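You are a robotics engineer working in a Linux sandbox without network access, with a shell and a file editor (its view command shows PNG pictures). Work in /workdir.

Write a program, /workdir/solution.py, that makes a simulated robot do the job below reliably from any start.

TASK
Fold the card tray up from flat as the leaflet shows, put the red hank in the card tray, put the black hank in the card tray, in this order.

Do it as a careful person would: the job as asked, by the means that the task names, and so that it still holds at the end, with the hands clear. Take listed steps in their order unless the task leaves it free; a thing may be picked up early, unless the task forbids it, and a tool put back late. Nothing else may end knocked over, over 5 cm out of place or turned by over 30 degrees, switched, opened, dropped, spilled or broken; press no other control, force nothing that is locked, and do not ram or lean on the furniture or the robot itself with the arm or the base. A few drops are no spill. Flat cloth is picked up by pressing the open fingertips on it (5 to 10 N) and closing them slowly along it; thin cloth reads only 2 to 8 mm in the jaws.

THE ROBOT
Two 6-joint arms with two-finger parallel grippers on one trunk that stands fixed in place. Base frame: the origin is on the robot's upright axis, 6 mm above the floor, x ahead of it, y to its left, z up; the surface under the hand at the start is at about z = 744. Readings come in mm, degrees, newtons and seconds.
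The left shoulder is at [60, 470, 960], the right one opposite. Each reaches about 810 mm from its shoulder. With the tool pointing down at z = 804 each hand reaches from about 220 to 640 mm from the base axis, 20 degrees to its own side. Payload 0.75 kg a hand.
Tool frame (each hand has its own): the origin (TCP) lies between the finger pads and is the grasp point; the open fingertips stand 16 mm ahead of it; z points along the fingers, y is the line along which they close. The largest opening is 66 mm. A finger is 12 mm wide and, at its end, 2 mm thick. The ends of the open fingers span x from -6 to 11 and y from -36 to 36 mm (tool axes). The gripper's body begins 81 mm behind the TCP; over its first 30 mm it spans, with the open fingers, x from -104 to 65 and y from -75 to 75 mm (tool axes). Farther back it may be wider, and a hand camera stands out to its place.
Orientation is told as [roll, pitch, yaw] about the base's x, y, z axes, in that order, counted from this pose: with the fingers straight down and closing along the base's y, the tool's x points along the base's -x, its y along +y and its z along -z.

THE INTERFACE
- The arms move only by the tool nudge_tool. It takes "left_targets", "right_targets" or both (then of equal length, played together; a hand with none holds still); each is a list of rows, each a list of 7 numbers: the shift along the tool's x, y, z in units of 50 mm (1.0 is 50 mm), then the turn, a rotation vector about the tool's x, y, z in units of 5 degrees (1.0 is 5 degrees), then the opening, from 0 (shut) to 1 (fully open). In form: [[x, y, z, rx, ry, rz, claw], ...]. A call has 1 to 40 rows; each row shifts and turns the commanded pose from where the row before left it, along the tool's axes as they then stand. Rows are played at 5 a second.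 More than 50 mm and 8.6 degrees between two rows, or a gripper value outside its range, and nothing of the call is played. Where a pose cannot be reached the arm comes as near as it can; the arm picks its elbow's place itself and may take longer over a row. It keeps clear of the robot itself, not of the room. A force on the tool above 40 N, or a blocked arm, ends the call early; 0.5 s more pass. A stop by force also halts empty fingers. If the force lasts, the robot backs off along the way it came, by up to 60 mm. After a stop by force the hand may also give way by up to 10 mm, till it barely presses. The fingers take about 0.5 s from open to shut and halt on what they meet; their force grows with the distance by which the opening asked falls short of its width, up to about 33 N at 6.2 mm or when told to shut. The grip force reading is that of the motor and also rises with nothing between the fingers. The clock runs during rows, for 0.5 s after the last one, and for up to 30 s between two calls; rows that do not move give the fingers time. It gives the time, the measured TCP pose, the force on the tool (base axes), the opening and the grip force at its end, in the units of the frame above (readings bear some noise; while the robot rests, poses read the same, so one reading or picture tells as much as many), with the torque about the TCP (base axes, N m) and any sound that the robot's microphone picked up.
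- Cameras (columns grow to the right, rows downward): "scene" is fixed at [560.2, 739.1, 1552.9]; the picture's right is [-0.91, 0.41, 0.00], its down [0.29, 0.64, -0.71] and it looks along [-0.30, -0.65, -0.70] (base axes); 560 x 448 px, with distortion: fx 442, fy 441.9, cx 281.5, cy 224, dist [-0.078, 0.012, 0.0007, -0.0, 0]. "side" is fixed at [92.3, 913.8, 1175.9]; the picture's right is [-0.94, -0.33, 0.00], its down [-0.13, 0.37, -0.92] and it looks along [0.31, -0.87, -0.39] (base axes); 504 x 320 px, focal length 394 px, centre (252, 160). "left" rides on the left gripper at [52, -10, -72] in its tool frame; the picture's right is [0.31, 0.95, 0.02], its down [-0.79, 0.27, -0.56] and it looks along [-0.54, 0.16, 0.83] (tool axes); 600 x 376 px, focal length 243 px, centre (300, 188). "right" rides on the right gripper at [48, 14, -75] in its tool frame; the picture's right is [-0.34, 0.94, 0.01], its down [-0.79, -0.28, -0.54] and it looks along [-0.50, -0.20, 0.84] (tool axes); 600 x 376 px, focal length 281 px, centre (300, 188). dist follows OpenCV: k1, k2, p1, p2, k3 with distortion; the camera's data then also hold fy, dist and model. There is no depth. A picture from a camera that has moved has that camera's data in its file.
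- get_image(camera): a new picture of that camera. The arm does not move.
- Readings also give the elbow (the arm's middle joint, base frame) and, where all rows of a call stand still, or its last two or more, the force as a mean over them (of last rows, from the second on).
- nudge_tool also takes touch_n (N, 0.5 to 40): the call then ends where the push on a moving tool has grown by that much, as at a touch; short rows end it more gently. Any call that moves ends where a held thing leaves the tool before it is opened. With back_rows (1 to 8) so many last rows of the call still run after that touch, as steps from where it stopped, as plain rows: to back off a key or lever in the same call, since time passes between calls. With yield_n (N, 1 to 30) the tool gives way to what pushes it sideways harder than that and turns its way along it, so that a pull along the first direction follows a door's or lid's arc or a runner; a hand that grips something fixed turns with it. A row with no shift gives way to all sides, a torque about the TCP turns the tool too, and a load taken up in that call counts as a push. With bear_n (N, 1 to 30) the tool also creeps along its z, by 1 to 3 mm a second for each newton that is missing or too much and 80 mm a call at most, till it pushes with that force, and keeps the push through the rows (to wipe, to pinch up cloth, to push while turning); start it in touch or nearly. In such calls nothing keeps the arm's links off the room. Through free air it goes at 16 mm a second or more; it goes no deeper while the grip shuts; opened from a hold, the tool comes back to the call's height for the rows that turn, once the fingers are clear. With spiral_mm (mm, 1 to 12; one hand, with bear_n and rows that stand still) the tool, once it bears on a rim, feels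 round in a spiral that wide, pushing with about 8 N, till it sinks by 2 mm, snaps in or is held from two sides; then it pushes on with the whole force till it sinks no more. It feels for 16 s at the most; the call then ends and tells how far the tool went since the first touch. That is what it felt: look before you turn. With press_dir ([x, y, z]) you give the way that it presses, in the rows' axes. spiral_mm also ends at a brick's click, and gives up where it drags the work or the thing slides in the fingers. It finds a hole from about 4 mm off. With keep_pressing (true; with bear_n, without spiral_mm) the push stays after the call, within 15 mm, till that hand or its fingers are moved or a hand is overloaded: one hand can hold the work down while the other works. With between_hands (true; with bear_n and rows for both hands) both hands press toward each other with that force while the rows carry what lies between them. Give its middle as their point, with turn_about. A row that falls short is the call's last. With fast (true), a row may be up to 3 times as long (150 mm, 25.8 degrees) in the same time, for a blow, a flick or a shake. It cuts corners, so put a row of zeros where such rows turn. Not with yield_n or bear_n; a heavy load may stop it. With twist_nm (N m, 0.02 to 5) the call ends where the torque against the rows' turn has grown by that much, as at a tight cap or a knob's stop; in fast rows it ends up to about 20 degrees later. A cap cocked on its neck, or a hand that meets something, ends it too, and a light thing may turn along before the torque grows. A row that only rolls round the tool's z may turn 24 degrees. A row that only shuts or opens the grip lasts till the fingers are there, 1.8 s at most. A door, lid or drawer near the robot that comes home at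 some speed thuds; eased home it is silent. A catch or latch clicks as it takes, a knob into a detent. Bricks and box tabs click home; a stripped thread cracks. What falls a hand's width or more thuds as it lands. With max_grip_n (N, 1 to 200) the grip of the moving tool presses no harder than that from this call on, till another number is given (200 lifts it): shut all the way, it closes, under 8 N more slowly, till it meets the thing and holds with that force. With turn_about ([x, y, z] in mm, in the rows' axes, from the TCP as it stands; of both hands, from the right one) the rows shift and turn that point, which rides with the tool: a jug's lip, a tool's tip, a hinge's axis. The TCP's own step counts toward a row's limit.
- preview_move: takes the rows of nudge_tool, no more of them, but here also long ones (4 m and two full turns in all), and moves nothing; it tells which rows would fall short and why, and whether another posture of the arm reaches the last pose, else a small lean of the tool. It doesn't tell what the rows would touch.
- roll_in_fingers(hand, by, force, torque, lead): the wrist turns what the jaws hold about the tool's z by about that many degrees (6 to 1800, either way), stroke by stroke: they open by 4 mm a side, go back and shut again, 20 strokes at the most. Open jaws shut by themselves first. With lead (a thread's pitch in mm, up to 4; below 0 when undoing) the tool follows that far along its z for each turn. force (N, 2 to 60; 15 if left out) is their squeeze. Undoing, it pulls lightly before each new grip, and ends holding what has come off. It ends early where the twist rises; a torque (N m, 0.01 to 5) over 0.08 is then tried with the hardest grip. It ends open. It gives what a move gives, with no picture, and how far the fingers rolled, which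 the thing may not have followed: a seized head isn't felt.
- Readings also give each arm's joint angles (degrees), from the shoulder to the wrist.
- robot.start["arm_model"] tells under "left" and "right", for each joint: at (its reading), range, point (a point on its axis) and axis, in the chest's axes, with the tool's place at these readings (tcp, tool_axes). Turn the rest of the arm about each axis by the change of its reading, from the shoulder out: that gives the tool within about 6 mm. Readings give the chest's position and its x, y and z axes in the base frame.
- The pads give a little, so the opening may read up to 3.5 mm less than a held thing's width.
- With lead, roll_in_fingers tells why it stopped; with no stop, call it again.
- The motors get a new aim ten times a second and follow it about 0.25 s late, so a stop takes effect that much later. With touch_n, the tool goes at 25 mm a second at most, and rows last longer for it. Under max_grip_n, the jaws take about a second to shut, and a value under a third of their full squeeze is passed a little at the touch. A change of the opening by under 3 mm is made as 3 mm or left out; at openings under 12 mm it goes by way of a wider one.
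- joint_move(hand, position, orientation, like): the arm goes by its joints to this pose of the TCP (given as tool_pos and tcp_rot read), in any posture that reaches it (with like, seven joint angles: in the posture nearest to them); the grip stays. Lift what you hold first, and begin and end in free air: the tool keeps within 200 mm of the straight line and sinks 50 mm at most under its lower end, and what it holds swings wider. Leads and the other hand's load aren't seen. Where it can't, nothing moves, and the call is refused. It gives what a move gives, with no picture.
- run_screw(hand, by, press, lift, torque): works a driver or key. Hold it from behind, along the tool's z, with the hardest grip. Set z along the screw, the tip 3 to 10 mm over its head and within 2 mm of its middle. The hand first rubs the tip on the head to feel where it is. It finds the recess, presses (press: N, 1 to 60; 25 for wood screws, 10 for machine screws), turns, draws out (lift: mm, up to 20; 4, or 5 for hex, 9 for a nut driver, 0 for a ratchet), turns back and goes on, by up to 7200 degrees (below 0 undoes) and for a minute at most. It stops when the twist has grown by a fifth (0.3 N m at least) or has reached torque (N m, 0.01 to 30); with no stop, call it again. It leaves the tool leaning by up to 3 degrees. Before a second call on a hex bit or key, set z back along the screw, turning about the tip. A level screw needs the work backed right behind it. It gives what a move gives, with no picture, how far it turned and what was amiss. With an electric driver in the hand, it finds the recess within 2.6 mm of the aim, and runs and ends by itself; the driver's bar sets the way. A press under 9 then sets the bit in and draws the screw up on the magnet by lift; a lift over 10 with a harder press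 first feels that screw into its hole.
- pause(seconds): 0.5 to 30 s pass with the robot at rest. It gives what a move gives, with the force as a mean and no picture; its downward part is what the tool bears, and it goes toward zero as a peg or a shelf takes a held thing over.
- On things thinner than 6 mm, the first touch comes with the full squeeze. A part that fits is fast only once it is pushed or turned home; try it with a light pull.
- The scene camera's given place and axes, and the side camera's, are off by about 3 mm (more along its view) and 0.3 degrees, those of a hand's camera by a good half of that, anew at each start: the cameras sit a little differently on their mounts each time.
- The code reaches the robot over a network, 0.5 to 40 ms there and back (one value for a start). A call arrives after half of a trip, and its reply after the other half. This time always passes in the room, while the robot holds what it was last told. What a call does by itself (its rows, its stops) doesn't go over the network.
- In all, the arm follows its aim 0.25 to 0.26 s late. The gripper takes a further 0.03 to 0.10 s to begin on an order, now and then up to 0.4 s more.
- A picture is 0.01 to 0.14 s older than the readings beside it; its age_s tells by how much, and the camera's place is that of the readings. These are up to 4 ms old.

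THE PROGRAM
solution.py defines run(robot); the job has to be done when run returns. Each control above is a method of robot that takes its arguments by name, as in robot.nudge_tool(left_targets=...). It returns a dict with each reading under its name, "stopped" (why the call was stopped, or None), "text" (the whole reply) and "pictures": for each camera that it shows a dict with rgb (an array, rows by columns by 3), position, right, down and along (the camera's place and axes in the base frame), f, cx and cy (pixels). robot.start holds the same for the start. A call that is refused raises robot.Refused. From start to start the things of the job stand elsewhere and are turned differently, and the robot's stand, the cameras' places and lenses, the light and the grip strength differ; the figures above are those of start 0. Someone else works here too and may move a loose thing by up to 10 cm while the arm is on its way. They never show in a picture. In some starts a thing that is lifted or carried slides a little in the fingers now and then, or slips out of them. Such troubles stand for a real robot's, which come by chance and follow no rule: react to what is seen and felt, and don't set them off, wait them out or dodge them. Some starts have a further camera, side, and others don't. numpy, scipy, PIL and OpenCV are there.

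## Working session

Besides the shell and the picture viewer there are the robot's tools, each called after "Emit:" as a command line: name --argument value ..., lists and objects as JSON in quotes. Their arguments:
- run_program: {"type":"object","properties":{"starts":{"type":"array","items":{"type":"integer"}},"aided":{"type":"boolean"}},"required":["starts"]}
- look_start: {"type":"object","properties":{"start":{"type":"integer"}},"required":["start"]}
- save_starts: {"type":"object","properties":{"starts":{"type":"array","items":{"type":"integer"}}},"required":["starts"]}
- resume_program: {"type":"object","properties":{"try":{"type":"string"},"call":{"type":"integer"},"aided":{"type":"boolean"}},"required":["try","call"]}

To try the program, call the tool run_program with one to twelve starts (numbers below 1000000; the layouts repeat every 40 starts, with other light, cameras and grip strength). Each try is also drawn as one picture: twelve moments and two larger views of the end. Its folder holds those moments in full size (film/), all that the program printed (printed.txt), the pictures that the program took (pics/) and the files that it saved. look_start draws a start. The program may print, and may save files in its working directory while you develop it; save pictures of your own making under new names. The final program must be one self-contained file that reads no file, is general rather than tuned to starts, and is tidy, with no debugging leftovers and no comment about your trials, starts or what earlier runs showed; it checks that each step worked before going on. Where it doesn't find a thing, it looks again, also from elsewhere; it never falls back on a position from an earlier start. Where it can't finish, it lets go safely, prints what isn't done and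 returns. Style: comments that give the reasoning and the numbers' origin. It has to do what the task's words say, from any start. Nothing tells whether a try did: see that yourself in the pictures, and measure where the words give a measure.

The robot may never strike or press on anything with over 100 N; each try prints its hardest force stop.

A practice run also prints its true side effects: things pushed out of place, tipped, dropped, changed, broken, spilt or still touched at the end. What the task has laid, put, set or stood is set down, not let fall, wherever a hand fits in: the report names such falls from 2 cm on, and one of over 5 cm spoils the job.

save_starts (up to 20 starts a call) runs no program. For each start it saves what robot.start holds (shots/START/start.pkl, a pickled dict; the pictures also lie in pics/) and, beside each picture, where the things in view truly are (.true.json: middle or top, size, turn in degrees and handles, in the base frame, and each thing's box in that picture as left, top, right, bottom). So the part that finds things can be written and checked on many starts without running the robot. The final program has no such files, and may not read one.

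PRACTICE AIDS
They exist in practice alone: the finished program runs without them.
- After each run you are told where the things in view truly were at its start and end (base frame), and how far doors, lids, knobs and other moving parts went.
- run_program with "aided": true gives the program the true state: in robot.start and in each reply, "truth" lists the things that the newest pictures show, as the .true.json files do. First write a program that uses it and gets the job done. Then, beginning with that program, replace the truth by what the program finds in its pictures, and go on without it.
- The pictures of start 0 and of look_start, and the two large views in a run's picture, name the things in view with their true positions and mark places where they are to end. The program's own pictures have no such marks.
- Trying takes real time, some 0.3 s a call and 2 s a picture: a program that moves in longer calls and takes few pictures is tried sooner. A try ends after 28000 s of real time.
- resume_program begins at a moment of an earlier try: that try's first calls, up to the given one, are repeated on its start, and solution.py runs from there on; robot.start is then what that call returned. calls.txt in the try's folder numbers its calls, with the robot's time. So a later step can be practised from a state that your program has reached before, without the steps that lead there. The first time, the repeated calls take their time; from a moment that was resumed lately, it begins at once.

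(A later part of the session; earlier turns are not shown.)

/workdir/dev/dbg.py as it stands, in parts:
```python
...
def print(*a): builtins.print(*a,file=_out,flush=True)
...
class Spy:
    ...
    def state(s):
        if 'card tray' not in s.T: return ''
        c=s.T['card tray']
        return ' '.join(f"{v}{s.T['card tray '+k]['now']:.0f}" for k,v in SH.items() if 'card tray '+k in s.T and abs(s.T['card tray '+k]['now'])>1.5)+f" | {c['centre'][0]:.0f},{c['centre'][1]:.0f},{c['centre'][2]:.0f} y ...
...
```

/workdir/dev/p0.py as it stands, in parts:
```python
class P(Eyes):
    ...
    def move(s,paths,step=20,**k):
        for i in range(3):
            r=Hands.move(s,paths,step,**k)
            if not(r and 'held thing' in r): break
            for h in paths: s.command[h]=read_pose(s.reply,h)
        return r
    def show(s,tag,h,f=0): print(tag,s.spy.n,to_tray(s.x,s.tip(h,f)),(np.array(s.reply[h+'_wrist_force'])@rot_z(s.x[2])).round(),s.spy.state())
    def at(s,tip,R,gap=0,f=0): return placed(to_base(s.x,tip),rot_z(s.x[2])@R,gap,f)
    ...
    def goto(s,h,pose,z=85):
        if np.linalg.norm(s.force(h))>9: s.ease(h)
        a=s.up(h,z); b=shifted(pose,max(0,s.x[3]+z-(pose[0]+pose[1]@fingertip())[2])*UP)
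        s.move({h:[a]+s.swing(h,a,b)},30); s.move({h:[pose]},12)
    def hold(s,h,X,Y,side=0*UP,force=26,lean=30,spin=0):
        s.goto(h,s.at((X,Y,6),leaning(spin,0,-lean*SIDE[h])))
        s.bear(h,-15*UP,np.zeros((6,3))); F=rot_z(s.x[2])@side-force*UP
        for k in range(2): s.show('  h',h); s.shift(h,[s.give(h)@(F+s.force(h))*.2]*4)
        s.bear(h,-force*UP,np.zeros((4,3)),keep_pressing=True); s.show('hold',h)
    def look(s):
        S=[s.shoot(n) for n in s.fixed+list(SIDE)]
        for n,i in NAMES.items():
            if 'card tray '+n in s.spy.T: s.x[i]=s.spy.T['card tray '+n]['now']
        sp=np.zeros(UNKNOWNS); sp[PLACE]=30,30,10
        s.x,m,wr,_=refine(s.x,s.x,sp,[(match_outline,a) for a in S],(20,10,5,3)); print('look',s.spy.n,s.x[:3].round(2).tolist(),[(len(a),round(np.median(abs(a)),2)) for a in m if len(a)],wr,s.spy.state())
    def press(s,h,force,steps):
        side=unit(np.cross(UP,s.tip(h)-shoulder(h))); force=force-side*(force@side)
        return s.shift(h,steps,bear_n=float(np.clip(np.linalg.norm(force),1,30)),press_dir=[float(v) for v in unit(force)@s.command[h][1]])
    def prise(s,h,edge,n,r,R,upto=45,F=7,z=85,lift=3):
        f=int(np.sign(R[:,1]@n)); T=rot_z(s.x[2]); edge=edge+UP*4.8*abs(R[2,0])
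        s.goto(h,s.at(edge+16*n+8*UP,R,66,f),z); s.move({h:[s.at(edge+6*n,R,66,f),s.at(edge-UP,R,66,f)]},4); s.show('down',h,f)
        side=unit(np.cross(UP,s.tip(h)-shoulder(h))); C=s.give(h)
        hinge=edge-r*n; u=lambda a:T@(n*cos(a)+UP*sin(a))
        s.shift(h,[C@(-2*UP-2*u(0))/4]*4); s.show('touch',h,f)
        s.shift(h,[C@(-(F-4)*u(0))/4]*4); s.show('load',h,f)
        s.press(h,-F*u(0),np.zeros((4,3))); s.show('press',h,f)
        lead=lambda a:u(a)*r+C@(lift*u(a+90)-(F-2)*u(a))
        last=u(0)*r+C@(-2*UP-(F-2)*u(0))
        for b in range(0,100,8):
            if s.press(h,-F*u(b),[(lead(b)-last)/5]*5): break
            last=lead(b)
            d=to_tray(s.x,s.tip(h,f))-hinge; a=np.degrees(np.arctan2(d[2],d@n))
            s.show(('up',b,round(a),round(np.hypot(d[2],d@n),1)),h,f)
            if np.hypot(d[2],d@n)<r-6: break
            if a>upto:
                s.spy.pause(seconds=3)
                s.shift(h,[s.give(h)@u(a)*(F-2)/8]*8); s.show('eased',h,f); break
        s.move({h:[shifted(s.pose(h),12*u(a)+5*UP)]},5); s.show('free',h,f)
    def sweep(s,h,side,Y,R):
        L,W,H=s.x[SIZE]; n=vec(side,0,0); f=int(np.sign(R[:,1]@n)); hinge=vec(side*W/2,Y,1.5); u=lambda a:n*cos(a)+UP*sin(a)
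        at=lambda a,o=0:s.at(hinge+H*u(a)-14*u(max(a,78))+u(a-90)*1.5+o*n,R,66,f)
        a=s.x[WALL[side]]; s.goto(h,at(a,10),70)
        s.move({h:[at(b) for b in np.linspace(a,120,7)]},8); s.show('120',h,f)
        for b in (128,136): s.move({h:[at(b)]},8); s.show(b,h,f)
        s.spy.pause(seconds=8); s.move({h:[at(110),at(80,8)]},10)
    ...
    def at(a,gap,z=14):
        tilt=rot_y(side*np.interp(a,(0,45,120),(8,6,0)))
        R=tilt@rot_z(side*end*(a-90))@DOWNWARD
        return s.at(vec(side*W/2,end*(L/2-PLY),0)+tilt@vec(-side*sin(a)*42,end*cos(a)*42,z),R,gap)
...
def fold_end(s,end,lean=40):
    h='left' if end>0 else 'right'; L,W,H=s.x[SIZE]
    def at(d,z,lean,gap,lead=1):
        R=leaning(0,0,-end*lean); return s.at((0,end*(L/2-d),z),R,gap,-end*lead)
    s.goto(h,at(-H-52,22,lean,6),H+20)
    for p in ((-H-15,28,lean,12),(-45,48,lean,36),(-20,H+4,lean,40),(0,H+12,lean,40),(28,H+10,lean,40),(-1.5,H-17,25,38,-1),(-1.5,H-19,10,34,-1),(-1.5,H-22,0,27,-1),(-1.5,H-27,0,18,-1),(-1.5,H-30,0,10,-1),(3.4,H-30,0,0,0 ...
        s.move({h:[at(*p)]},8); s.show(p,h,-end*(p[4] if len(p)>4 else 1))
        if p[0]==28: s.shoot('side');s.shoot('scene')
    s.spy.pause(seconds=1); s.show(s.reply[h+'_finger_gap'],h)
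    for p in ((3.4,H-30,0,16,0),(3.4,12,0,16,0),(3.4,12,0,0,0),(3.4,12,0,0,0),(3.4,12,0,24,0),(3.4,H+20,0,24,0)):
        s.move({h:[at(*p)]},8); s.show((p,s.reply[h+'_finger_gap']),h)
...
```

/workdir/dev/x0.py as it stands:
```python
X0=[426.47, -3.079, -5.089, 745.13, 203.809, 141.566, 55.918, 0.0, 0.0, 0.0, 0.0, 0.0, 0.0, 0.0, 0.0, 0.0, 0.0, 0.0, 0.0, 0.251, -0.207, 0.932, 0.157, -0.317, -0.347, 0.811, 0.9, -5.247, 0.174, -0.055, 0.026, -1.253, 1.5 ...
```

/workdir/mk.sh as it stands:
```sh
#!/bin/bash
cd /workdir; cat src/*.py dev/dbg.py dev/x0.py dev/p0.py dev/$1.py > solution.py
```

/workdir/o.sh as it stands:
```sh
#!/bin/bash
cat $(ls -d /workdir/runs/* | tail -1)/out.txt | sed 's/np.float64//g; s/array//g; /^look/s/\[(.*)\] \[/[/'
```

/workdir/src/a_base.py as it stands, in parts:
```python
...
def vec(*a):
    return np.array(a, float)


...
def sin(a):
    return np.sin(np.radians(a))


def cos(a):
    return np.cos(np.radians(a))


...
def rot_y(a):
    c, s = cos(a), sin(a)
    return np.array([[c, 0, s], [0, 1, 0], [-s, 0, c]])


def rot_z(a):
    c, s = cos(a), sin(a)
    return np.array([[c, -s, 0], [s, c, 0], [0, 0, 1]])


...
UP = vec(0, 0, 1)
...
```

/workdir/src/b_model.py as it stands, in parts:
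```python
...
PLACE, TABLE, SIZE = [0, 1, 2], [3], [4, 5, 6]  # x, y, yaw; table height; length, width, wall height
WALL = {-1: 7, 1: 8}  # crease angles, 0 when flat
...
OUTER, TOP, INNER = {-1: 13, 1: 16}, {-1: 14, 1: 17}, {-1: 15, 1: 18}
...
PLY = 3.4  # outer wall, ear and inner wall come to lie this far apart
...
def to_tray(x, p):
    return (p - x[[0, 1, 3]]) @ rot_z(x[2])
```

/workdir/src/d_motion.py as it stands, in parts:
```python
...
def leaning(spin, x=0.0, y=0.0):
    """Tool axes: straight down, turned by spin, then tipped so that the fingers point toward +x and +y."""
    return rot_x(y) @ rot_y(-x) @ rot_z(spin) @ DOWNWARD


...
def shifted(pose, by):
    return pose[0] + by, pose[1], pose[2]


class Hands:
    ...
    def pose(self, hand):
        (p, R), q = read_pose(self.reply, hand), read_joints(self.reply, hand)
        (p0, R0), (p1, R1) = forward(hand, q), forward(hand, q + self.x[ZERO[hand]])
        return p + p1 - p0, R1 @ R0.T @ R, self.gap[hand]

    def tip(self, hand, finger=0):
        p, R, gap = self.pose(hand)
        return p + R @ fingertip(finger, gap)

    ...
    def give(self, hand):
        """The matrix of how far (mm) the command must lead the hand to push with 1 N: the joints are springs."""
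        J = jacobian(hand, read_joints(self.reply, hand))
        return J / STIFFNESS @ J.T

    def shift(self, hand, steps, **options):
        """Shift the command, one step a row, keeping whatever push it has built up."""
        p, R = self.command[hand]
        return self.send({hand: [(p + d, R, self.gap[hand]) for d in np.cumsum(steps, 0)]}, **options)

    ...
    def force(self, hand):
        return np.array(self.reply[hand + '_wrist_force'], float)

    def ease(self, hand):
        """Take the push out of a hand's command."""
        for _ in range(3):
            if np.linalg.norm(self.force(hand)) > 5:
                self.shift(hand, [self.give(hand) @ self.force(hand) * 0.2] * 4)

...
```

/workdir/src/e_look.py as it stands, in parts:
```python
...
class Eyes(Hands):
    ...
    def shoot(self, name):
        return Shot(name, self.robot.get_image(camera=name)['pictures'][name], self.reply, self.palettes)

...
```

```bash
cd /workdir
python - <<'E'
s=open('dev/p0.py').read()
a=s.index("        last=u(0)*r"); b=s.index("    def sweep")
s=s[:a]+'''        last=u(0)*r+C@(-2*UP-(F-2)*u(0)); da=np.degrees(8/r); a=-da
        for k in range(20):
            if s.press(h,-F*u(max(0,a+da/2)),[(lead(a+da)-last)/5]*5): break
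            d=to_tray(s.x,s.tip(h,f))-hinge; a=np.degrees(np.arctan2(d[2],d@n)); last=lead(a)
            s.show(('up',round(a),round(np.hypot(d[2],d@n),1)),h,f)
            if np.hypot(d[2],d@n)<r*.87: break
            if a>upto:
                s.spy.pause(seconds=3)
                s.shift(h,[(u(a*.6)*r-C@u(a*.6)*(F-2)-last)/10]*10); s.show('back',h,f); a*=.6
                s.shift(h,[s.give(h)@u(a)*(F-2)/8]*8); s.show('eased',h,f); break
        s.move({h:[shifted(s.pose(h),12*u(a)+5*UP)]},5); s.show('free',h,f)
'''+s[b:]
s=s.replace("s.goto(h,at(-H-52,22,lean,6),H+20)","s.goto(h,at(-2*H-15,20,lean,6),25)").replace("((-H-15,28,lean,12),","((-H-35,20,lean,6),(-H-10,28,lean,12),")
open('dev/p0.py','w').write(s)
E
cat > dev/x8.py <<'E'
def go(spy):
    e=P(spy,X0); L,W,H=e.x[SIZE]; h='left'; e.x[:19]=[383.93, 6.39, 0.63, 745.13, 203.809, 141.566, 55.918, 77,78, -1.4, 76, -1.4, 80, 0.0, 37.2, 5.3, 0.0, 0.1, -0.0]
    e.hold('right',0,-35,vec(0,3,0),force=22,lean=25)
    e.prise(h,vec(0,L/2+2*H+PLY,0),vec(0,1,0),2*H+PLY,leaning(0,0,-12),upto=42,F=7,lift=2); e.look()
    if e.x[16]+e.x[17]/2>12: fold_end(e,1); e.look()
    print(np.round(e.x,3).tolist()[:19])
E
bash mk.sh x8
```

```text
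(no output)
```

Emit:
resume_program --try "034_start0" --call 236 --aided true

```text
start 0: the program ran to its end; ended at 433 s after 25 calls; force stops 0; side effects: lead tray is still touched; picture: runs/035_start0/film.png
truly, at the start (base frame, mm): card tray middle [456.0, -8.0, 746.0], turned -98.0 degrees; red hank middle [319.0, 414.0, 756.0], turned -129.0 degrees; card tray inside top [460.0, -9.0, 747.0], turned -98.0 degrees; black hank middle [429.0, -391.0, 756.0], turned -161.0 degrees; card tray left front ear middle [376.0, 134.0, 746.0], turned to 0.0 degrees (shut 90.0, open 0.0); card tray left inner wall middle [482.0, 181.0, 746.0], turned to 0.0 degrees (shut 90.0, open 0.0); card tray left wall top middle [478.0, 151.0, 746.0], turned to 0.0 degrees (shut 90.0, open 0.0); card tray left outer wall middle [473.0, 120.0, 746.0], turned to 0.0 degrees (shut 90.0, open 0.0); card tray front wall middle [357.0, 5.0, 746.0], turned to 0.0 degrees (shut 90.0, open 0.0); card tray right front ear middle [340.0, -124.0, 746.0], turned to 0.0 degrees (shut 90.0, open 0.0); card tray left back ear middle [571.0, 108.0, 746.0], turned to 0.0 degrees (shut 90.0, open 0.0); card tray right outer wall middle [438.0, -137.0, 746.0], turned to 0.0 degrees (shut 90.0, open 0.0); card tray right wall top middle [434.0, -168.0, 746.0], turned to 0.0 degrees (shut 90.0, open 0.0); card tray right inner wall middle [430.0, -198.0, 746.0], turned to 0.0 degrees (shut 90.0, open 0.0); card tray back wall middle [555.0, -22.0, 746.0], turned to 0.0 degrees (shut 90.0, open 0.0); card tray right back ear middle [536.0, -151.0, 746.0], turned to 0.0 degrees (shut 90.0, open 0.0)
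truly, at the end (base frame, mm): card tray middle [386.0, 5.0, 746.0], turned -90.0 degrees; red hank middle [319.0, 414.0, 756.0], turned -129.0 degrees; card tray inside top [390.0, 5.0, 747.0], turned -90.0 degrees; black hank middle [429.0, -391.0, 756.0], turned -161.0 degrees; card tray left wall top middle [384.0, 166.0, 747.0], turned to -0.5 degrees (shut 90.0, open 0.0); card tray left inner wall middle [384.0, 197.0, 747.0], turned to -0.4 degrees (shut 90.0, open 0.0); card tray right outer wall middle [387.0, -124.0, 746.0], turned to 0.1 degrees (shut 90.0, open 0.0); card tray left outer wall middle [385.0, 135.0, 746.0], turned to 1.0 degrees (shut 90.0, open 0.0); card tray back wall middle [464.0, 6.0, 773.0], turned to 77.5 degrees (shut 90.0, open 0.0); card tray left back ear middle [431.0, 109.0, 779.0], turned to 80.1 degrees (shut 90.0, open 0.0); card tray front wall middle [308.0, 5.0, 773.0], turned to 77.2 degrees (shut 90.0, open 0.0); card tray left front ear middle [338.0, 111.0, 779.0], turned to 76.1 degrees (shut 90.0, open 0.0); card tray right back ear middle [465.0, -124.0, 772.0], turned to -1.4 degrees (shut 90.0, open 0.0); card tray right wall top middle [387.0, -155.0, 748.0], turned to 37.1 degrees (shut 90.0, open 0.0); card tray right front ear middle [308.0, -126.0, 772.0], turned to -1.3 degrees (shut 90.0, open 0.0); card tray right inner wall middle [387.0, -178.0, 769.0], turned to 5.3 degrees (shut 90.0, open 0.0)
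truly, parts that move: card tray left front ear turns from 90 (shut) to 0 (open) degrees: 0 at the start, -0.7 to 132.3 on the way, 76.1 at the end; card tray left inner wall turns from 90 (shut) to 0 (open) degrees: 0 at the start, -0.4 to 12 on the way, -0.4 at the end; card tray left wall top turns from 90 (shut) to 0 (open) degrees: 0 at the start, -0.5 to 12.1 on the way, -0.5 at the end; card tray left outer wall turns from 90 (shut) to 0 (open) degrees: 0 at the start, 0 to 2.2 on the way, 1 at the end; card tray front wall turns from 90 (shut) to 0 (open) degrees: 0 at the start, 0 to 82.5 on the way, 77.2 at the end; card tray right front ear turns from 90 (shut) to 0 (open) degrees: 0 at the start, -1.4 to 0 on the way, -1.3 at the end; card tray left back ear turns from 90 (shut) to 0 (open) degrees: 0 at the start, -1.3 to 138 on the way, 80.1 at the end; card tray right outer wall turns from 90 (shut) to 0 (open) degrees: 0 at the start, 0 to 0.1 on the way, 0.1 at the end
```

```bash
cd /workdir && bash o.sh | sed 's/Rt37 Ri5//'
```

```text
  h 4 [  0.4 -37.9   2.2] [ 1. -1. 15.] F77 B78 lf76 lb80  | 386,5,746 y0 t0
  h 5 [  0.4 -38.    2.2] [-0. -4. 21.] F77 B78 lf76 lb80  | 386,5,746 y0 t0
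hold 7 [  0.5 -38.    2.3] [-0. -5. 25.] F77 B78 lf76 lb80  | 386,5,746 y0 t0
down 10 [  3.  217.3   0.8] [-3.  4.  1.] F77 B78 lf76 lb80  | 386,5,746 y0 t0
touch 11 [  2.6 217.2   0.4] [-1.  4.  2.] F77 B78 lf76 lb80  | 386,5,746 y0 t0
load 12 [  2.3 216.7   0.2] [-3. 10.  5.] F77 B78 lf76 lb80  | 386,5,746 y0 t0
press 13 [  2.3 216.6   0.2] [-1.  9.  4.] F77 B78 lf76 lb80  | 386,5,746 y0 t0
('up', 0, (114.9)) 14 [  2.3 216.8   0.8] [-0. 10.  0.] F77 B78 lf76 lb80  | 386,5,746 y0 t0
('up', 1, (114.9)) 15 [  1.5 216.8   2.4] [ 2.  7. -2.] F77 B78 lf76 lb80  | 386,5,746 y0 t0
('up', 3, (114.7)) 16 [  1.2 216.4   6.9] [ 1.  7. -2.] F77 B78 lf76 lb80 Lo2  | 386,5,746 y0 t0
('up', 7, (114.5)) 17 [  1.4 215.6  13.5] [-0.  8. -3.] F77 B78 lf76 lb80 Lo2 Lt5 Li4  | 386,5,746 y0 t0
('up', 10, (113.9)) 18 [  1.4 213.9  20.5] [-1.  8. -2.] F77 B78 lf76 lb80 Lo2 Lt8 Li8  | 386,5,746 y0 t0
('up', 14, (112.5)) 19 [  1.6 210.8  27.9] [-1.  9. -0.] F77 B78 lf76 lb80 Lo2 Lt12 Li12  | 386,5,746 y0 t0
('up', 24, (94.1)) 20 [ -3.2 187.9  38.2] [-0. -0. -0.] F77 B78 lf76 lb80  | 386,5,746 y0 t0
free 21 [  0.2 197.1  56.1] [ 3. -3. -2.] F77 B78 lf76 lb80  | 386,5,746 y0 t0
look 25 [384.36, 6.59, 0.62] [15, 0, 0, 3] F77 B78 lf76 lb80  | 386,5,746 y0 t0
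[384.356, 6.592, 0.624, 745.13, 203.809, 141.566, 55.918, 77.2, 77.5, -1.3, 76.1, -1.4, 80.1, 0.1, 37.1, 5.3, 1.0, -0.5, -0.4]
```

```bash
cd /workdir && cut -c1-130 runs/020_start0/out.txt | head -30; cut -c1-130 runs/021_start0/out.txt | head -30; grep -l "Ro[0-9][0-9]\|Lo[0-9][0-9]" runs/*/out.txt runs/*/printed.txt
```

```text
hold 3 [ 3.2 27.6  4.7] [-10.   9.  20.]  | 428,-5,746 y-6 t0
near 4 [   1.4 -224.1    0.3] [-3. -2.  1.]  | 428,-5,746 y-6 t0
down 5 [   1.  -224.2   -0.7] [-4. -4.  5.]  | 428,-5,746 y-6 t0
slide 6 [   1.5 -217.7   -0.8] [-5. -6.  6.]  | 428,-5,746 y-6 t0
slide 7 [   1.8 -217.4   -0.7] [-7. -8.  5.]  | 428,-5,746 y-6 t0
slide 8 [   2.4 -217.    -0.7] [-10. -14.   6.]  | 428,-5,746 y-5 t0
press 9 [   2.6 -217.    -0.8] [-2. -7.  9.]  | 428,-5,746 y-5 t0
('up', -2, np.float64(55.8)) 10 [   2.3 -217.3    0.6] [ 1. -3. -4.] Ro1 | 428,-5,746 y-5 t0
('up', -1, np.float64(56.1)) 11 [   2.4 -217.1    5.8] [-2. -6. -4.] Ro2 Rt1 Ri1 | 428,-5,746 y-5 t0
('up', 4, np.float64(56.0)) 12 [   2.5 -215.9   15.8] [-2. -7. -2.] Ro4 Rt5 Ri4 | 428,-5,746 y-5 t0
('up', 15, np.float64(56.5)) 13 [   2.4 -213.1   26.1] [-2. -7. -2.] Ro5 Rt9 Ri8 | 428,-5,746 y-5 t0
('up', 25, np.float64(57.4)) 14 [   2.5 -208.8   35.3] [-3. -9.  1.] Ro5 Rt14 Ri14 | 428,-5,746 y-5 t0
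('up', 35, np.float64(58.4)) 15 [   2.5 -197.    45.1] [-1. -7. -0.] Rt34 Ri17 | 428,-5,746 y-5 t0
('up', 51, np.float64(56.4)) 16 [   2.5 -185.3   53. ] [-3. -7.  5.] Rt48 Ri17 | 428,-5,746 y-5 t0
('up', 65, np.float64(56.9)) 17 [   2.7 -166.8   61.5] [-4. -6.  3.] Ro2 Rt64 Ri17 | 428,-5,746 y-5 t0
('up', 85, np.float64(60.2)) 18 [   2.4 -154.6   60.5] [-3. -4.  4.] Rt78 Ri17 | 428,-5,746 y-5 t0
look 5 [427.16, 1.66, -4.95] [(159, np.float64(0.17)), (187, np.float64(0.23)), (69, np.float64(0.24)), (50, np.float64(0.26))] [7
around 8 [   2.9 -182.8   24.5] [-2. -2.  2.] Rt38 Ri5 | 428,-1,746 y-5 t0
pinched 9 [   4.2 -182.7   24. ] [-3. -1.  3.] Rt38 Ri5 | 428,-1,746 y-5 t0
1.9 32.7
dragged 10 [   4.5 -183.3   25. ] [-3. -0.  1.] Rt38 Ri5 | 386,8,746 y3 t1
look 16 [385.31, 9.72, 3.0] [(155, np.float64(0.17)), (192, np.float64(0.25)), (69, np.float64(0.13)), (57, np.float64(0.5))] [7, 
hold 19 [19.  19.8  1.9] [-7.  9. 20.] Rt38 Ri5 | 386,8,746 y3 t0
slide 23 [-126.2  -30.5    1.4] [-9. -8.  5.] Rt38 Ri6 | 386,7,746 y3 t0
('up', 0, np.float64(55.3)) 24 [-126.   -30.3    1.4] [-7. -6.  4.] Rt38 Ri6 | 387,7,746 y3 t0
('up', 1, np.float64(55.3)) 25 [-126.1  -30.2    2.5] [-4.  0. -2.] F1 Rt38 Ri6 | 387,7,746 y3 t0
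('up', 4, np.float64(53.3)) 26 [-123.9  -32.8    5.1] [-5. -0. -4.] F4 Rt38 Ri6 | 388,7,746 y3 t0
('up', 9, np.float64(51.8)) 27 [-121.9  -34.     9.9] [-6. -1. -5.] F8 Rt38 Ri6 | 389,6,746 y4 t0
('up', 52, np.float64(32.0)) 28 [-90.5 -35.4  26.6] [-0. -1. -2.] Rt38 Ri6 | 390,6,746 y4 t0
('prised', 4, 52, np.float64(32.0)) 28 [-90.5 -35.4  26.6] [-0. -1. -2.] Rt38 Ri6 | 390,6,746 y4 t0
free 29 [-98.8 -35.6  47.6] [ 2.  3. -2.] Rt38 Ri6 | 390,6,746 y4 t0
look 33 [388.61, 7.41, 4.32] [(149, np.float64(0.16)), (170, np.float64(0.17)), (23, np.float64(0.87)), (73, np.float64(0.74))] [0
   >> 35 ["right hand out of reach, approached as far as the arm can: row 7 (row 7: the arm would meet the robot's body; short by 
('push', 45) 36 [-99.4 -54.3  32. ] [-3. -2.  2.] Rt38 Ri6 | 390,6,746 y4 t0
('push', 70) 37 [-86.4 -53.8  41.1] [ 1. -0. -3.] Rt38 Ri6 | 390,6,746 y4 t0
('push', 95) 38 [-67.1 -54.9  43.1] [-2. -2.  0.] Rt38 Ri6 | 390,6,746 y4 t0
('push', 115) 39 [-52.9 -55.3  38.5] [-3. -3.  0.] Rt38 Ri6 | 390,6,746 y4 t0
('push', 125) 40 [-47.3 -54.   35.8] [-2. -2.  2.] Rt38 Ri6 | 390,6,746 y4 t0
('push', 132) 41 [-42.4 -55.2  32.7] [-3. -2.  2.] Rt38 Ri6 | 390,6,746 y4 t0
look 47 [388.49, 7.59, 4.3] [(145, np.float64(0.15)), (174, np.float64(0.14)), (22, np.float64(0.69)), (58, np.float64(0.28))] [0,
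hold 50 [-17.8  16.5   2. ] [-7. 10. 19.] Rt38 Ri6 | 390,6,746 y4 t0
Traceback (most recent call last):
  File "solution.py", line 599, in run
    try: go(spy)
         ~~^^^^^
  File "solution.py", line 653, in go
runs/011_start0/out.txt
runs/012_start0/out.txt
runs/013_start0/out.txt
runs/014_start0/out.txt
runs/015_start0/out.txt
runs/016_start0/out.txt
```

```bash
cd /workdir && cat > dev/x9.py <<'E'
def go(spy):
    s=e=P(spy,X0); L,W,H=e.x[SIZE]; h='left'; e.x[:19]=[383.93, 6.39, 0.63, 745.13, 203.809, 141.566, 55.918, 77,78, -1.4, 76, -1.4, 80, 0.0, 37.2, 5.3, 0.0, 0.1, -0.0]
    e.hold('right',0,-35,vec(0,4,0),force=23,lean=25); n=vec(0,1,0); r=H+PLY
    for lean,sl,F,spin in((12,0,7,0),(12,0,3,0),(12,0,11,0),(35,0,7,0),(2,0,7,0),(12,20,7,0),(35,0,7,-30),(50,0,7,-30)):
        R=leaning(spin,sl,-lean); f=int(np.sign(R[:,1]@n)); T=rot_z(s.x[2]); edge=vec(0,L/2+2*H+PLY,4.8*abs(R[2,0]))
        s.goto(h,s.at(edge+16*n+8*UP,R,66,f),25); s.move({h:[s.at(edge+6*n,R,66,f),s.at(edge-UP,R,66,f)]},4); C=s.give(h)
        hinge=edge-r*n; u=lambda a:T@(n*cos(a)+UP*sin(a))
        s.shift(h,[C@(-2*UP-2*u(0))/4]*4); s.shift(h,[C@(-(F-4)*u(0))/4]*4); s.press(h,-F*u(0),np.zeros((4,3)))
        lead=lambda a:u(a)*r+C@(2*u(a+90)-(F-2)*u(a))
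        last=u(0)*r+C@(-2*UP-(F-2)*u(0)); da=5; a=-da; t0=to_tray(s.x,s.tip(h,f)); o=[]; z0=None
        for k in range(14):
            A=np.cumsum([spy.T['card tray left '+k]['now'] for k in('outer wall','wall top','inner wall')]); t=to_tray(s.x,s.tip(h,f)); Fr=s.force(h)@T
            dz=t[2]-sin(A)@(H,6.7,H-3.3); z0=dz if z0 is None else z0
            o.append(f'[{A[0]:.1f} {A[2]:.0f} s{dz-z0:.1f} F{Fr[0]:.0f},{Fr[1]:.0f},{Fr[2]:.0f}]')
            if A[2]-A[0]>23 or dz-z0>5: break
            s.press(h,-F*u(max(0,a+da/2)),[(lead(a+da)-last)/5]*5)
            d=to_tray(s.x,s.tip(h,f))-hinge; a=np.degrees(np.arctan2(d[2],d@n)); last=lead(a)
        print(lean,sl,F,spin,t0,' '.join(o))
        if dz-z0<5: s.shift(h,[(u(3)*r-C@u(0)*(F-2)-last)/10]*10); s.shift(h,[C@u(0)*(F-2)/8]*8)
        s.move({h:[s.at(edge+10*n+25*UP,R,66,f)]},8)
        c=spy.T['card tray']; print(spy.state())
        if abs(c['centre'][1]-5)>1.5: e.look()
E
bash mk.sh x9
```

```text
(no output)
```

Emit:
resume_program --try "034_start0" --call 236 --aided true

```text
start 0: the program ran to its end; ended at 589 s after 118 calls; force stops 1, the hardest at 42 N; side effects: lead tray is still touched; picture: runs/036_start0/film.png
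truly, at the start (base frame, mm): card tray middle [456.0, -8.0, 746.0], turned -98.0 degrees; red hank middle [319.0, 414.0, 756.0], turned -129.0 degrees; card tray inside top [460.0, -9.0, 747.0], turned -98.0 degrees; black hank middle [429.0, -391.0, 756.0], turned -161.0 degrees; card tray left front ear middle [376.0, 134.0, 746.0], turned to 0.0 degrees (shut 90.0, open 0.0); card tray left inner wall middle [482.0, 181.0, 746.0], turned to 0.0 degrees (shut 90.0, open 0.0); card tray left wall top middle [478.0, 151.0, 746.0], turned to 0.0 degrees (shut 90.0, open 0.0); card tray left outer wall middle [473.0, 120.0, 746.0], turned to 0.0 degrees (shut 90.0, open 0.0); card tray front wall middle [357.0, 5.0, 746.0], turned to 0.0 degrees (shut 90.0, open 0.0); card tray right front ear middle [340.0, -124.0, 746.0], turned to 0.0 degrees (shut 90.0, open 0.0); card tray left back ear middle [571.0, 108.0, 746.0], turned to 0.0 degrees (shut 90.0, open 0.0); card tray right outer wall middle [438.0, -137.0, 746.0], turned to 0.0 degrees (shut 90.0, open 0.0); card tray right wall top middle [434.0, -168.0, 746.0], turned to 0.0 degrees (shut 90.0, open 0.0); card tray right inner wall middle [430.0, -198.0, 746.0], turned to 0.0 degrees (shut 90.0, open 0.0); card tray back wall middle [555.0, -22.0, 746.0], turned to 0.0 degrees (shut 90.0, open 0.0); card tray right back ear middle [536.0, -151.0, 746.0], turned to 0.0 degrees (shut 90.0, open 0.0)
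truly, at the end (base frame, mm): card tray middle [387.0, 5.0, 746.0], turned -91.0 degrees; red hank middle [319.0, 414.0, 756.0], turned -129.0 degrees; card tray inside top [391.0, 4.0, 747.0], turned -91.0 degrees; black hank middle [429.0, -391.0, 756.0], turned -161.0 degrees; card tray left inner wall middle [389.0, 195.0, 757.0], turned to 8.8 degrees (shut 90.0, open 0.0); card tray right outer wall middle [385.0, -125.0, 746.0], turned to 0.2 degrees (shut 90.0, open 0.0); card tray back wall middle [465.0, 4.0, 773.0], turned to 77.4 degrees (shut 90.0, open 0.0); card tray left wall top middle [389.0, 165.0, 750.0], turned to 0.9 degrees (shut 90.0, open 0.0); card tray front wall middle [309.0, 5.0, 773.0], turned to 77.1 degrees (shut 90.0, open 0.0); card tray right back ear middle [464.0, -127.0, 772.0], turned to -1.3 degrees (shut 90.0, open 0.0); card tray right wall top middle [385.0, -156.0, 748.0], turned to 37.1 degrees (shut 90.0, open 0.0); card tray right front ear middle [307.0, -125.0, 772.0], turned to -1.3 degrees (shut 90.0, open 0.0); card tray left outer wall middle [388.0, 134.0, 748.0], turned to 4.3 degrees (shut 90.0, open 0.0); card tray right inner wall middle [385.0, -178.0, 769.0], turned to 5.3 degrees (shut 90.0, open 0.0); card tray left front ear middle [341.0, 111.0, 779.0], turned to 76.0 degrees (shut 90.0, open 0.0); card tray left back ear middle [435.0, 108.0, 779.0], turned to 80.2 degrees (shut 90.0, open 0.0)
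truly, parts that move: card tray left front ear turns from 90 (shut) to 0 (open) degrees: 0 at the start, 0 to 76.1 on the way, 76 at the end; card tray left inner wall turns from 90 (shut) to 0 (open) degrees: 0 at the start, 0 to 29.1 on the way, 8.8 at the end; card tray left wall top turns from 90 (shut) to 0 (open) degrees: 0 at the start, 0 to 14.9 on the way, 0.9 at the end; card tray left outer wall turns from 90 (shut) to 0 (open) degrees: 0 at the start, 0 to 21.1 on the way, 4.3 at the end; card tray front wall turns from 90 (shut) to 0 (open) degrees: 0 at the start, 0 to 77.2 on the way, 77.1 at the end; card tray right front ear turns from 90 (shut) to 0 (open) degrees: 0 at the start, -1.3 to 0 on the way, -1.3 at the end; card tray left back ear turns from 90 (shut) to 0 (open) degrees: 0 at the start, 0 to 90.1 on the way, 80.2 at the end; card tray right outer wall turns from 90 (shut) to 0 (open) degrees: 0 at the start, 0 to 0.2 on the way, 0.2 at the end
```

```bash
cd /workdir && bash o.sh | sed 's/Rt37 Ri5//'
```

```text
  h 4 [  0.3 -37.8   2.1] [ 1. -2. 16.] F77 B78 lf76 lb80  | 385,5,746 y0 t0
  h 5 [  0.4 -37.8   2.1] [-1. -2. 20.] F77 B78 lf76 lb80  | 385,5,746 y0 t0
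hold 7 [  0.4 -37.9   2.1] [ 0. -9. 26.] F77 B78 lf76 lb80  | 385,5,746 y0 t0
12 0 7 0 [  2.5 216.9  -0.4] [0.0 0 s0.0 F-2,9,3] [0.6 1 s0.0 F-1,10,0] [1.0 1 s0.0 F1,7,-2] [1.7 2 s0.0 F1,6,-2] [2.2 3 s0.5 F2,8,-3] [2.4 6 s0.2 F0,8,-3] [2.4 10 s0.1 F0,9,-2] [2.4 15 s0.2 F-0,10,0] [1.1 20 s0.4 F-1,11,-1] [-0.0 26 s0.6 F-2,10,-0]
F77 B78 lf76 lb80  | 387,4,746 y0 t0
12 0 3 0 [  2.5 221.4  -0.5] [0.4 2 s0.0 F-2,5,14] [0.4 2 s0.1 F-1,6,10] [0.4 2 s0.0 F0,1,-2] [1.7 3 s0.3 F-3,4,-1] [2.7 4 s0.1 F-2,2,-1] [3.3 6 s0.1 F-4,6,-3] [4.3 10 s-0.2 F-3,5,-1] [5.3 14 s-0.5 F-3,5,-2] [6.1 17 s-0.5 F-3,5,-2] [6.3 22 s-1.0 F-3,6,-2] [7.3 28 s-1.6 F-3,7,-2] [8.1 34 s-3.1 F-2,6,-1]
F77 B78 lf76 lb80  | 387,5,746 y0 t0
12 0 11 0 [  0.4 215.6  -0.6] [-0.0 2 s0.0 F-0,13,8] [0.0 2 s0.1 F-0,12,3] [0.5 2 s0.1 F3,11,-1] [1.3 3 s0.2 F2,11,-2] [2.0 4 s0.3 F3,11,-3] [2.5 6 s0.2 F1,12,-2] [2.5 9 s0.4 F-0,14,-3] [-0.0 16 s0.3 F2,14,-1] [-0.0 21 s0.5 F-1,13,0] [-0.0 25 s0.6 F-1,15,1]
F77 B78 lf76 lb80  | 387,4,746 y-1 t0
35 0 7 0 [  1.9 215.3   0.6] [0.4 2 s0.0 F2,7,10] [1.8 3 s-2.7 F-1,5,3] [4.4 8 s-9.2 F-1,2,-0] [6.5 13 s-13.4 F-2,4,0] [8.9 18 s-16.8 F-1,3,-1] [11.2 24 s-20.1 F-3,3,-1] [12.7 27 s-22.0 F-2,3,1] [14.4 31 s-24.0 F-3,3,0] [16.3 34 s-26.0 F-3,4,0] [18.1 36 s-29.0 F-2,3,1] [19.7 37 s-33.4 F-3,4,1] [20.2 36 s-41.3 F-3,3,2] [18.4 36 s-49.1 F-4,7,5] [20.9 38 s-52.7 F-2,4,0]
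F77 B77 lf76 lb80 Lo8  | 387,4,746 y-1 t0
2 0 7 0 [  2.9 215.4  -0.9] [0.4 4 s0.0 F-0,9,4] [1.4 4 s0.2 F-2,10,1] [2.3 4 s0.1 F1,8,-1] [3.8 5 s0.3 F1,7,-1] [4.9 6 s0.2 F1,8,-3] [6.1 7 s0.2 F0,9,-1] [7.8 9 s0.3 F-1,10,-2] [9.4 11 s0.0 F-1,10,-1] [9.8 14 s0.1 F-1,11,-1] [9.0 20 s0.3 F-2,11,1] [2.8 32 s0.7 F-3,12,1]
F77 B77 lf76 lb80 Lo7 Lt3 Li12  | 387,4,746 y-1 t0
12 20 7 0 [  0.9 212.9   1.9] [6.6 22 s0.0 F-2,8,7] [7.1 28 s-3.6 F-3,6,2] [9.5 32 s-6.9 F-1,5,1] [11.6 37 s-9.6 F-2,5,-1]
F77 B77 lf76 lb80 Lo7 Lt3 Li12  | 387,5,746 y-1 t0
   >> 118 ['stopped in row 16 (left hand): the force on the tool passed its limit at 42 N (the readings are from after the stop); the commanded pose is now the measured one']
Traceback (most recent call last):
  File "solution.py", line 618, in run
    try: go(spy)
         ~~^^^^^
  File "solution.py", line 723, in go
    s.goto(h,s.at(edge+16*n+8*UP,R,66,f),25); s.move({h:[s.at(edge+6*n,R,66,f),s.at(edge-UP,R,66,f)]},4); C=s.give(h)
    ~~~~~~^^^^^^^^^^^^^^^^^^^^^^^^^^^^^^^^^^
  File "solution.py", line 646, in goto
    s.move({h:[a]+s.swing(h,a,b)},30); s.move({h:[pose]},12)
    ~~~~~~^^^^^^^^^^^^^^^^^^^^^^^^^^^
  File "solution.py", line 634, in move
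    r=Hands.move(s,paths,step,**k)
  File "solution.py", line 494, in move
    stopped = self.send(commands, **options)
  File "solution.py", line 630, in send
    if r and 'force on the tool passed' in r: raise Failed(r)
                                              ^^^^^^^^^^^^^^^
<run_path>.Failed: stopped in row 16 (left hand): the force on the tool passed its limit at 42 N (the readings are from after the stop); the commanded pose is now the measured one
```

```bash
cd /workdir
cat >> dev/p0.py <<'E'
def wedge(s,end,F=5):
    h='left' if end>0 else 'right'; L,W,H=s.x[SIZE]; n=vec(0,end,0); r=2*H+PLY
    R=leaning(0,0,-end*36); f=end; T=rot_z(s.x[2]); edge=n*(L/2+r); u=lambda a:T@(n*cos(a)+UP*sin(a))
    s.goto(h,s.at(edge+16*n+8*UP,R,66,f),70)
    for k in range(4):
        s.move({h:[s.at(edge+8*n+UP,R,66,f),s.at(edge+5*n,R,66,f),s.at(edge-UP*.5,R,66,f)]},4); C=s.give(h); s.show('down',h,f)
        s.shift(h,[C@(-2*UP-2*u(0))/4]*4+[C@(-(F-4)*u(0))/4]*4); s.show('load',h,f); s.press(h,-F*u(0),np.zeros((4,3))); s.show('press',h,f)
        for j in range(8):
            d=to_tray(s.x,s.tip(h,f))-edge
            if d@n<-7 or d[2]>18: break
            s.press(h,-F*u(d[2]/2),[(6*UP+(C@UP*3 if j==0 else 0))/4]*4); s.show('up',h,f)
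        if d@n<-7: break
        s.shift(h,[(-d[2]*UP-C@UP*2)/8]*8+[C@u(0)*(F-2)/6]*6); s.show('eased',h,f)
    s.ease(h); s.move({h:[s.at(edge-30*n+18*UP,R,66,f),s.at(edge-52*n+40*UP,R,66,f)]},6); s.show('wedged',h,f); s.spy.pause(seconds=2)
    s.move({h:[s.at(edge-10*n+30*UP,R,66,f),s.at(edge+20*n+35*UP,R,66,f),s.at(edge+30*n+60*UP,R,66,f)]},10); s.show('out',h,f)
E
sed -i 's/s.goto(h,at(-2\*H-15,20,lean,6),25)/s.goto(h,at(-2*H-25,14,lean,6),25)/; s/((-H-35,20,lean,6),/((-H-45,14,lean,6),/' dev/p0.py
sed -i 's/    e.prise(h.*/    wedge(e,1); e.look()/; s/>12: fold/>9: fold/' dev/x8.py; bash mk.sh x8
```

```text
(no output)
```

Emit:
resume_program --try "034_start0" --call 236 --aided true

```text
start 0: the program ran to its end; ended at 437 s after 24 calls; force stops 0; side effects: lead tray is still touched; picture: runs/037_start0/film.png
truly, at the start (base frame, mm): card tray middle [456.0, -8.0, 746.0], turned -98.0 degrees; red hank middle [319.0, 414.0, 756.0], turned -129.0 degrees; card tray inside top [460.0, -9.0, 747.0], turned -98.0 degrees; black hank middle [429.0, -391.0, 756.0], turned -161.0 degrees; card tray left front ear middle [376.0, 134.0, 746.0], turned to 0.0 degrees (shut 90.0, open 0.0); card tray left inner wall middle [482.0, 181.0, 746.0], turned to 0.0 degrees (shut 90.0, open 0.0); card tray left wall top middle [478.0, 151.0, 746.0], turned to 0.0 degrees (shut 90.0, open 0.0); card tray left outer wall middle [473.0, 120.0, 746.0], turned to 0.0 degrees (shut 90.0, open 0.0); card tray front wall middle [357.0, 5.0, 746.0], turned to 0.0 degrees (shut 90.0, open 0.0); card tray right front ear middle [340.0, -124.0, 746.0], turned to 0.0 degrees (shut 90.0, open 0.0); card tray left back ear middle [571.0, 108.0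, 746.0], turned to 0.0 degrees (shut 90.0, open 0.0); card tray right outer wall middle [438.0, -137.0, 746.0], turned to 0.0 degrees (shut 90.0, open 0.0); card tray right wall top middle [434.0, -168.0, 746.0], turned to 0.0 degrees (shut 90.0, open 0.0); card tray right inner wall middle [430.0, -198.0, 746.0], turned to 0.0 degrees (shut 90.0, open 0.0); card tray back wall middle [555.0, -22.0, 746.0], turned to 0.0 degrees (shut 90.0, open 0.0); card tray right back ear middle [536.0, -151.0, 746.0], turned to 0.0 degrees (shut 90.0, open 0.0)
truly, at the end (base frame, mm): card tray middle [386.0, 6.0, 746.0], turned -90.0 degrees; red hank middle [319.0, 414.0, 756.0], turned -129.0 degrees; card tray inside top [390.0, 6.0, 747.0], turned -90.0 degrees; black hank middle [429.0, -391.0, 756.0], turned -161.0 degrees; card tray right outer wall middle [387.0, -124.0, 746.0], turned to 0.1 degrees (shut 90.0, open 0.0); card tray back wall middle [464.0, 6.0, 773.0], turned to 77.5 degrees (shut 90.0, open 0.0); card tray front wall middle [308.0, 5.0, 773.0], turned to 77.2 degrees (shut 90.0, open 0.0); card tray left inner wall middle [384.0, 197.0, 747.0], turned to 1.0 degrees (shut 90.0, open 0.0); card tray left wall top middle [384.0, 166.0, 746.0], turned to 0.9 degrees (shut 90.0, open 0.0); card tray right back ear middle [465.0, -124.0, 772.0], turned to -1.4 degrees (shut 90.0, open 0.0); card tray right wall top middle [387.0, -154.0, 748.0], turned to 37.1 degrees (shut 90.0, open 0.0); card tray right front ear middle [308.0, -125.0, 772.0], turned to -1.3 degrees (shut 90.0, open 0.0); card tray left outer wall middle [385.0, 135.0, 746.0], turned to 0.3 degrees (shut 90.0, open 0.0); card tray right inner wall middle [387.0, -177.0, 769.0],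 turned to 5.3 degrees (shut 90.0, open 0.0); card tray left front ear middle [338.0, 111.0, 779.0], turned to 76.1 degrees (shut 90.0, open 0.0); card tray left back ear middle [431.0, 110.0, 779.0], turned to 80.1 degrees (shut 90.0, open 0.0)
truly, parts that move: card tray left front ear turns from 90 (shut) to 0 (open) degrees: 0 at the start, 0 to 76.1 on the way, 76.1 at the end; card tray left inner wall turns from 90 (shut) to 0 (open) degrees: 0 at the start, 0 to 2.8 on the way, 1 at the end; card tray left wall top turns from 90 (shut) to 0 (open) degrees: 0 at the start, 0 to 3 on the way, 0.9 at the end; card tray left outer wall turns from 90 (shut) to 0 (open) degrees: 0 at the start, 0 to 3.2 on the way, 0.3 at the end; card tray front wall turns from 90 (shut) to 0 (open) degrees: 0 at the start, 0 to 77.2 on the way, 77.2 at the end; card tray right front ear turns from 90 (shut) to 0 (open) degrees: 0 at the start, -1.3 to 0 on the way, -1.3 at the end; card tray left back ear turns from 90 (shut) to 0 (open) degrees: 0 at the start, 0 to 80.2 on the way, 80.1 at the end; card tray right outer wall turns from 90 (shut) to 0 (open) degrees: 0 at the start, 0 to 0.1 on the way, 0.1 at the end
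```

```bash
cd /workdir && bash o.sh | sed 's/Rt37 Ri5//'
```

```text
  h 4 [  0.3 -37.8   2.1] [ 1. -2. 16.] F77 B78 lf76 lb80  | 385,5,746 y0 t0
  h 5 [  0.3 -37.8   2.2] [-1. -2. 19.] F77 B78 lf76 lb80  | 385,5,746 y0 t0
hold 7 [  0.4 -37.9   2.1] [-0. -5. 23.] F77 B78 lf76 lb80  | 385,5,746 y0 t0
down 10 [  4.3 217.5   0.8] [-3.  3.  3.] F77 B78 lf76 lb80  | 386,5,746 y0 t0
load 11 [  6.  216.8   0.3] [-4. 10. 11.] F77 B78 lf76 lb80  | 386,5,746 y0 t0
press 12 [  6.  216.8   0.4] [-0.  8. 10.] F77 B78 lf76 lb80  | 386,5,746 y0 t0
up 13 [  3.5 217.3   0.8] [ 3.  4. -2.] F77 B78 lf76 lb80  | 386,5,746 y0 t0
up 14 [  1.7 217.1   2.4] [ 0.  5. -2.] F77 B78 lf76 lb80  | 386,6,746 y0 t0
up 15 [  1.3 216.6   7.7] [-1.  5. -2.] F77 B78 lf76 lb80 Lo2  | 386,6,746 y0 t0
up 16 [  2.  216.2  13.4] [-0.  5. -2.] F77 B78 lf76 lb80 Lo3 Lt3 Li3  | 386,6,746 y0 t0
up 17 [  1.9 203.9  20.2] [-1.  1. -2.] F77 B78 lf76 lb80  | 386,6,746 y0 t0
wedged 18 [  1.7 163.6  52. ] [ 0. -1. -2.] F77 B78 lf76 lb80  | 386,6,746 y0 t0
out 20 [  0.2 245.3  56.7] [ 3. -2. -2.] F77 B78 lf76 lb80  | 386,6,746 y0 t0
look 24 [384.81, 7.74, 0.54] [34, 2, 9, 5] F77 B78 lf76 lb80  | 386,6,746 y0 t0
[384.81, 7.743, 0.537, 745.13, 203.809, 141.566, 55.918, 77.2, 77.5, -1.3, 76.1, -1.4, 80.1, 0.1, 37.1, 5.3, 0.3, 0.9, 1.0]
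```

```bash
cd /workdir
python - <<'E'
s=open('dev/p0.py').read()
s=s[:s.index("def wedge")]+'''def wedge(s,end):
    h,o=('left','right')[::end]; L,W,H=s.x[SIZE]; a0=s.x[WALL[-1]]
    def grip(a,gap,u=H-25,roll=0):
        tilt=rot_y(a-90); Q=rot_y(roll); c=vec(W/2,0,0)
        return s.at(c+Q@(vec(-W/2,-end*35,1.5)+tilt@UP*u-c),Q@tilt@leaning(end*90,0,end*20),gap)
    def at(d,z): return s.at((-45,end*(L/2+2*H+PLY-d),z),leaning(0,0,-end*45),66,end)
    s.goto(h,at(-15,9),70)
    s.goto(o,grip(a0,44,H+15),H+20); s.move({o:[grip(a0,44,H-10),grip(a0,20),grip(a0,0),grip(a0,0),grip(88,0)]},10); s.show(('pinch',s.reply[o+'_finger_gap']),o)
    s.move({o:[grip(88,0,roll=r) for r in(8,16)]},8); s.show('rolled',o); s.shoot(h); s.shoot('side')
    s.move({h:[at(14,9)]},8); s.show('under',h,end)
    s.move({o:[grip(88,0,roll=r) for r in(8,0)]},8); s.shift(o,[s.give(o)@UP*-12/5]*5); s.show('down',o)
    s.move({h:[at(35,22),at(55,45)]},8); s.show('wedged',h,end); s.spy.pause(seconds=2)
    s.move({h:[at(10,30),at(-20,35)]},10); s.show('out',h,end)
'''
s=s.replace("s.at((0,end*(L/2-d),z),R,gap,-end*lead)","s.at((-15,end*(L/2-d),z),R,gap,-end*lead)")
open('dev/p0.py','w').write(s)
E
sed -i '/e.hold/d' dev/x8.py; bash mk.sh x8
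```

```text
(no output)
```

Emit:
resume_program --try "034_start0" --call 236 --aided true

```text
start 0: the program ran to its end; ended at 448 s after 34 calls; force stops 1, the hardest at 47 N; side effects: lead tray front is still touched; lead tray left side is still touched; lead tray left inner is still touched; picture: runs/038_start0/film.png
truly, at the start (base frame, mm): card tray middle [456.0, -8.0, 746.0], turned -98.0 degrees; red hank middle [319.0, 414.0, 756.0], turned -129.0 degrees; card tray inside top [460.0, -9.0, 747.0], turned -98.0 degrees; black hank middle [429.0, -391.0, 756.0], turned -161.0 degrees; card tray left front ear middle [376.0, 134.0, 746.0], turned to 0.0 degrees (shut 90.0, open 0.0); card tray left inner wall middle [482.0, 181.0, 746.0], turned to 0.0 degrees (shut 90.0, open 0.0); card tray left wall top middle [478.0, 151.0, 746.0], turned to 0.0 degrees (shut 90.0, open 0.0); card tray left outer wall middle [473.0, 120.0, 746.0], turned to 0.0 degrees (shut 90.0, open 0.0); card tray front wall middle [357.0, 5.0, 746.0], turned to 0.0 degrees (shut 90.0, open 0.0); card tray right front ear middle [340.0, -124.0, 746.0], turned to 0.0 degrees (shut 90.0, open 0.0); card tray left back ear middle [571.0, 108.0, 746.0], turned to 0.0 degrees (shut 90.0, open 0.0); card tray right outer wall middle [438.0, -137.0, 746.0], turned to 0.0 degrees (shut 90.0, open 0.0); card tray right wall top middle [434.0, -168.0, 746.0], turned to 0.0 degrees (shut 90.0, open 0.0); card tray right inner wall middle [430.0, -198.0, 746.0], turned to 0.0 degrees (shut 90.0, open 0.0); card tray back wall middle [555.0, -22.0, 746.0], turned to 0.0 degrees (shut 90.0, open 0.0); card tray right back ear middle [536.0, -151.0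, 746.0], turned to 0.0 degrees (shut 90.0, open 0.0)
truly, at the end (base frame, mm): card tray middle [391.0, -7.0, 746.0], turned -93.0 degrees; red hank middle [319.0, 414.0, 756.0], turned -129.0 degrees; card tray inside top [395.0, -8.0, 747.0], turned -93.0 degrees; black hank middle [429.0, -391.0, 756.0], turned -161.0 degrees; card tray left wall top middle [396.0, 93.0, 805.0], turned to 28.3 degrees (shut 90.0, open 0.0); card tray left inner wall middle [395.0, 68.0, 794.0], turned to 93.0 degrees (shut 90.0, open 0.0); card tray front wall middle [318.0, -4.0, 774.0], turned to 87.5 degrees (shut 90.0, open 0.0); card tray left outer wall middle [396.0, 94.0, 774.0], turned to 89.2 degrees (shut 90.0, open 0.0); card tray left front ear middle [355.0, 93.0, 774.0], turned to 89.6 degrees (shut 90.0, open 0.0); card tray left back ear middle [442.0, 88.0, 778.0], turned to 90.4 degrees (shut 90.0, open 0.0); card tray right front ear middle [310.0, -134.0, 772.0], turned to -1.3 degrees (shut 90.0, open 0.0); card tray right outer wall middle [384.0, -137.0, 746.0], turned to 0.5 degrees (shut 90.0, open 0.0); card tray back wall middle [468.0, -12.0, 773.0], turned to 78.5 degrees (shut 90.0, open 0.0); card tray right wall top middle [382.0, -167.0, 749.0], turned to 37.1 degrees (shut 90.0, open 0.0); card tray right inner wall middle [381.0, -190.0, 769.0], turned to 5.3 degrees (shut 90.0, open 0.0); card tray right back ear middle [462.0, -142.0, 772.0], turned to -1.3 degrees (shut 90.0, open 0.0)
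truly, parts that move: card tray left front ear turns from 90 (shut) to 0 (open) degrees: 0 at the start, 0 to 133.2 on the way, 89.6 at the end; card tray left inner wall turns from 90 (shut) to 0 (open) degrees: 0 at the start, 0 to 93 on the way, 93 at the end; card tray left wall top turns from 90 (shut) to 0 (open) degrees: 0 at the start, 0 to 43.3 on the way, 28.3 at the end; card tray left outer wall turns from 90 (shut) to 0 (open) degrees: 0 at the start, 0 to 92.1 on the way, 89.2 at the end; card tray front wall turns from 90 (shut) to 0 (open) degrees: 0 at the start, 0 to 88.5 on the way, 87.5 at the end; card tray right front ear turns from 90 (shut) to 0 (open) degrees: 0 at the start, -1.3 to 0 on the way, -1.3 at the end; card tray left back ear turns from 90 (shut) to 0 (open) degrees: 0 at the start, 0 to 98 on the way, 90.4 at the end; card tray right outer wall turns from 90 (shut) to 0 (open) degrees: 0 at the start, 0 to 0.8 on the way, 0.5 at the end
```

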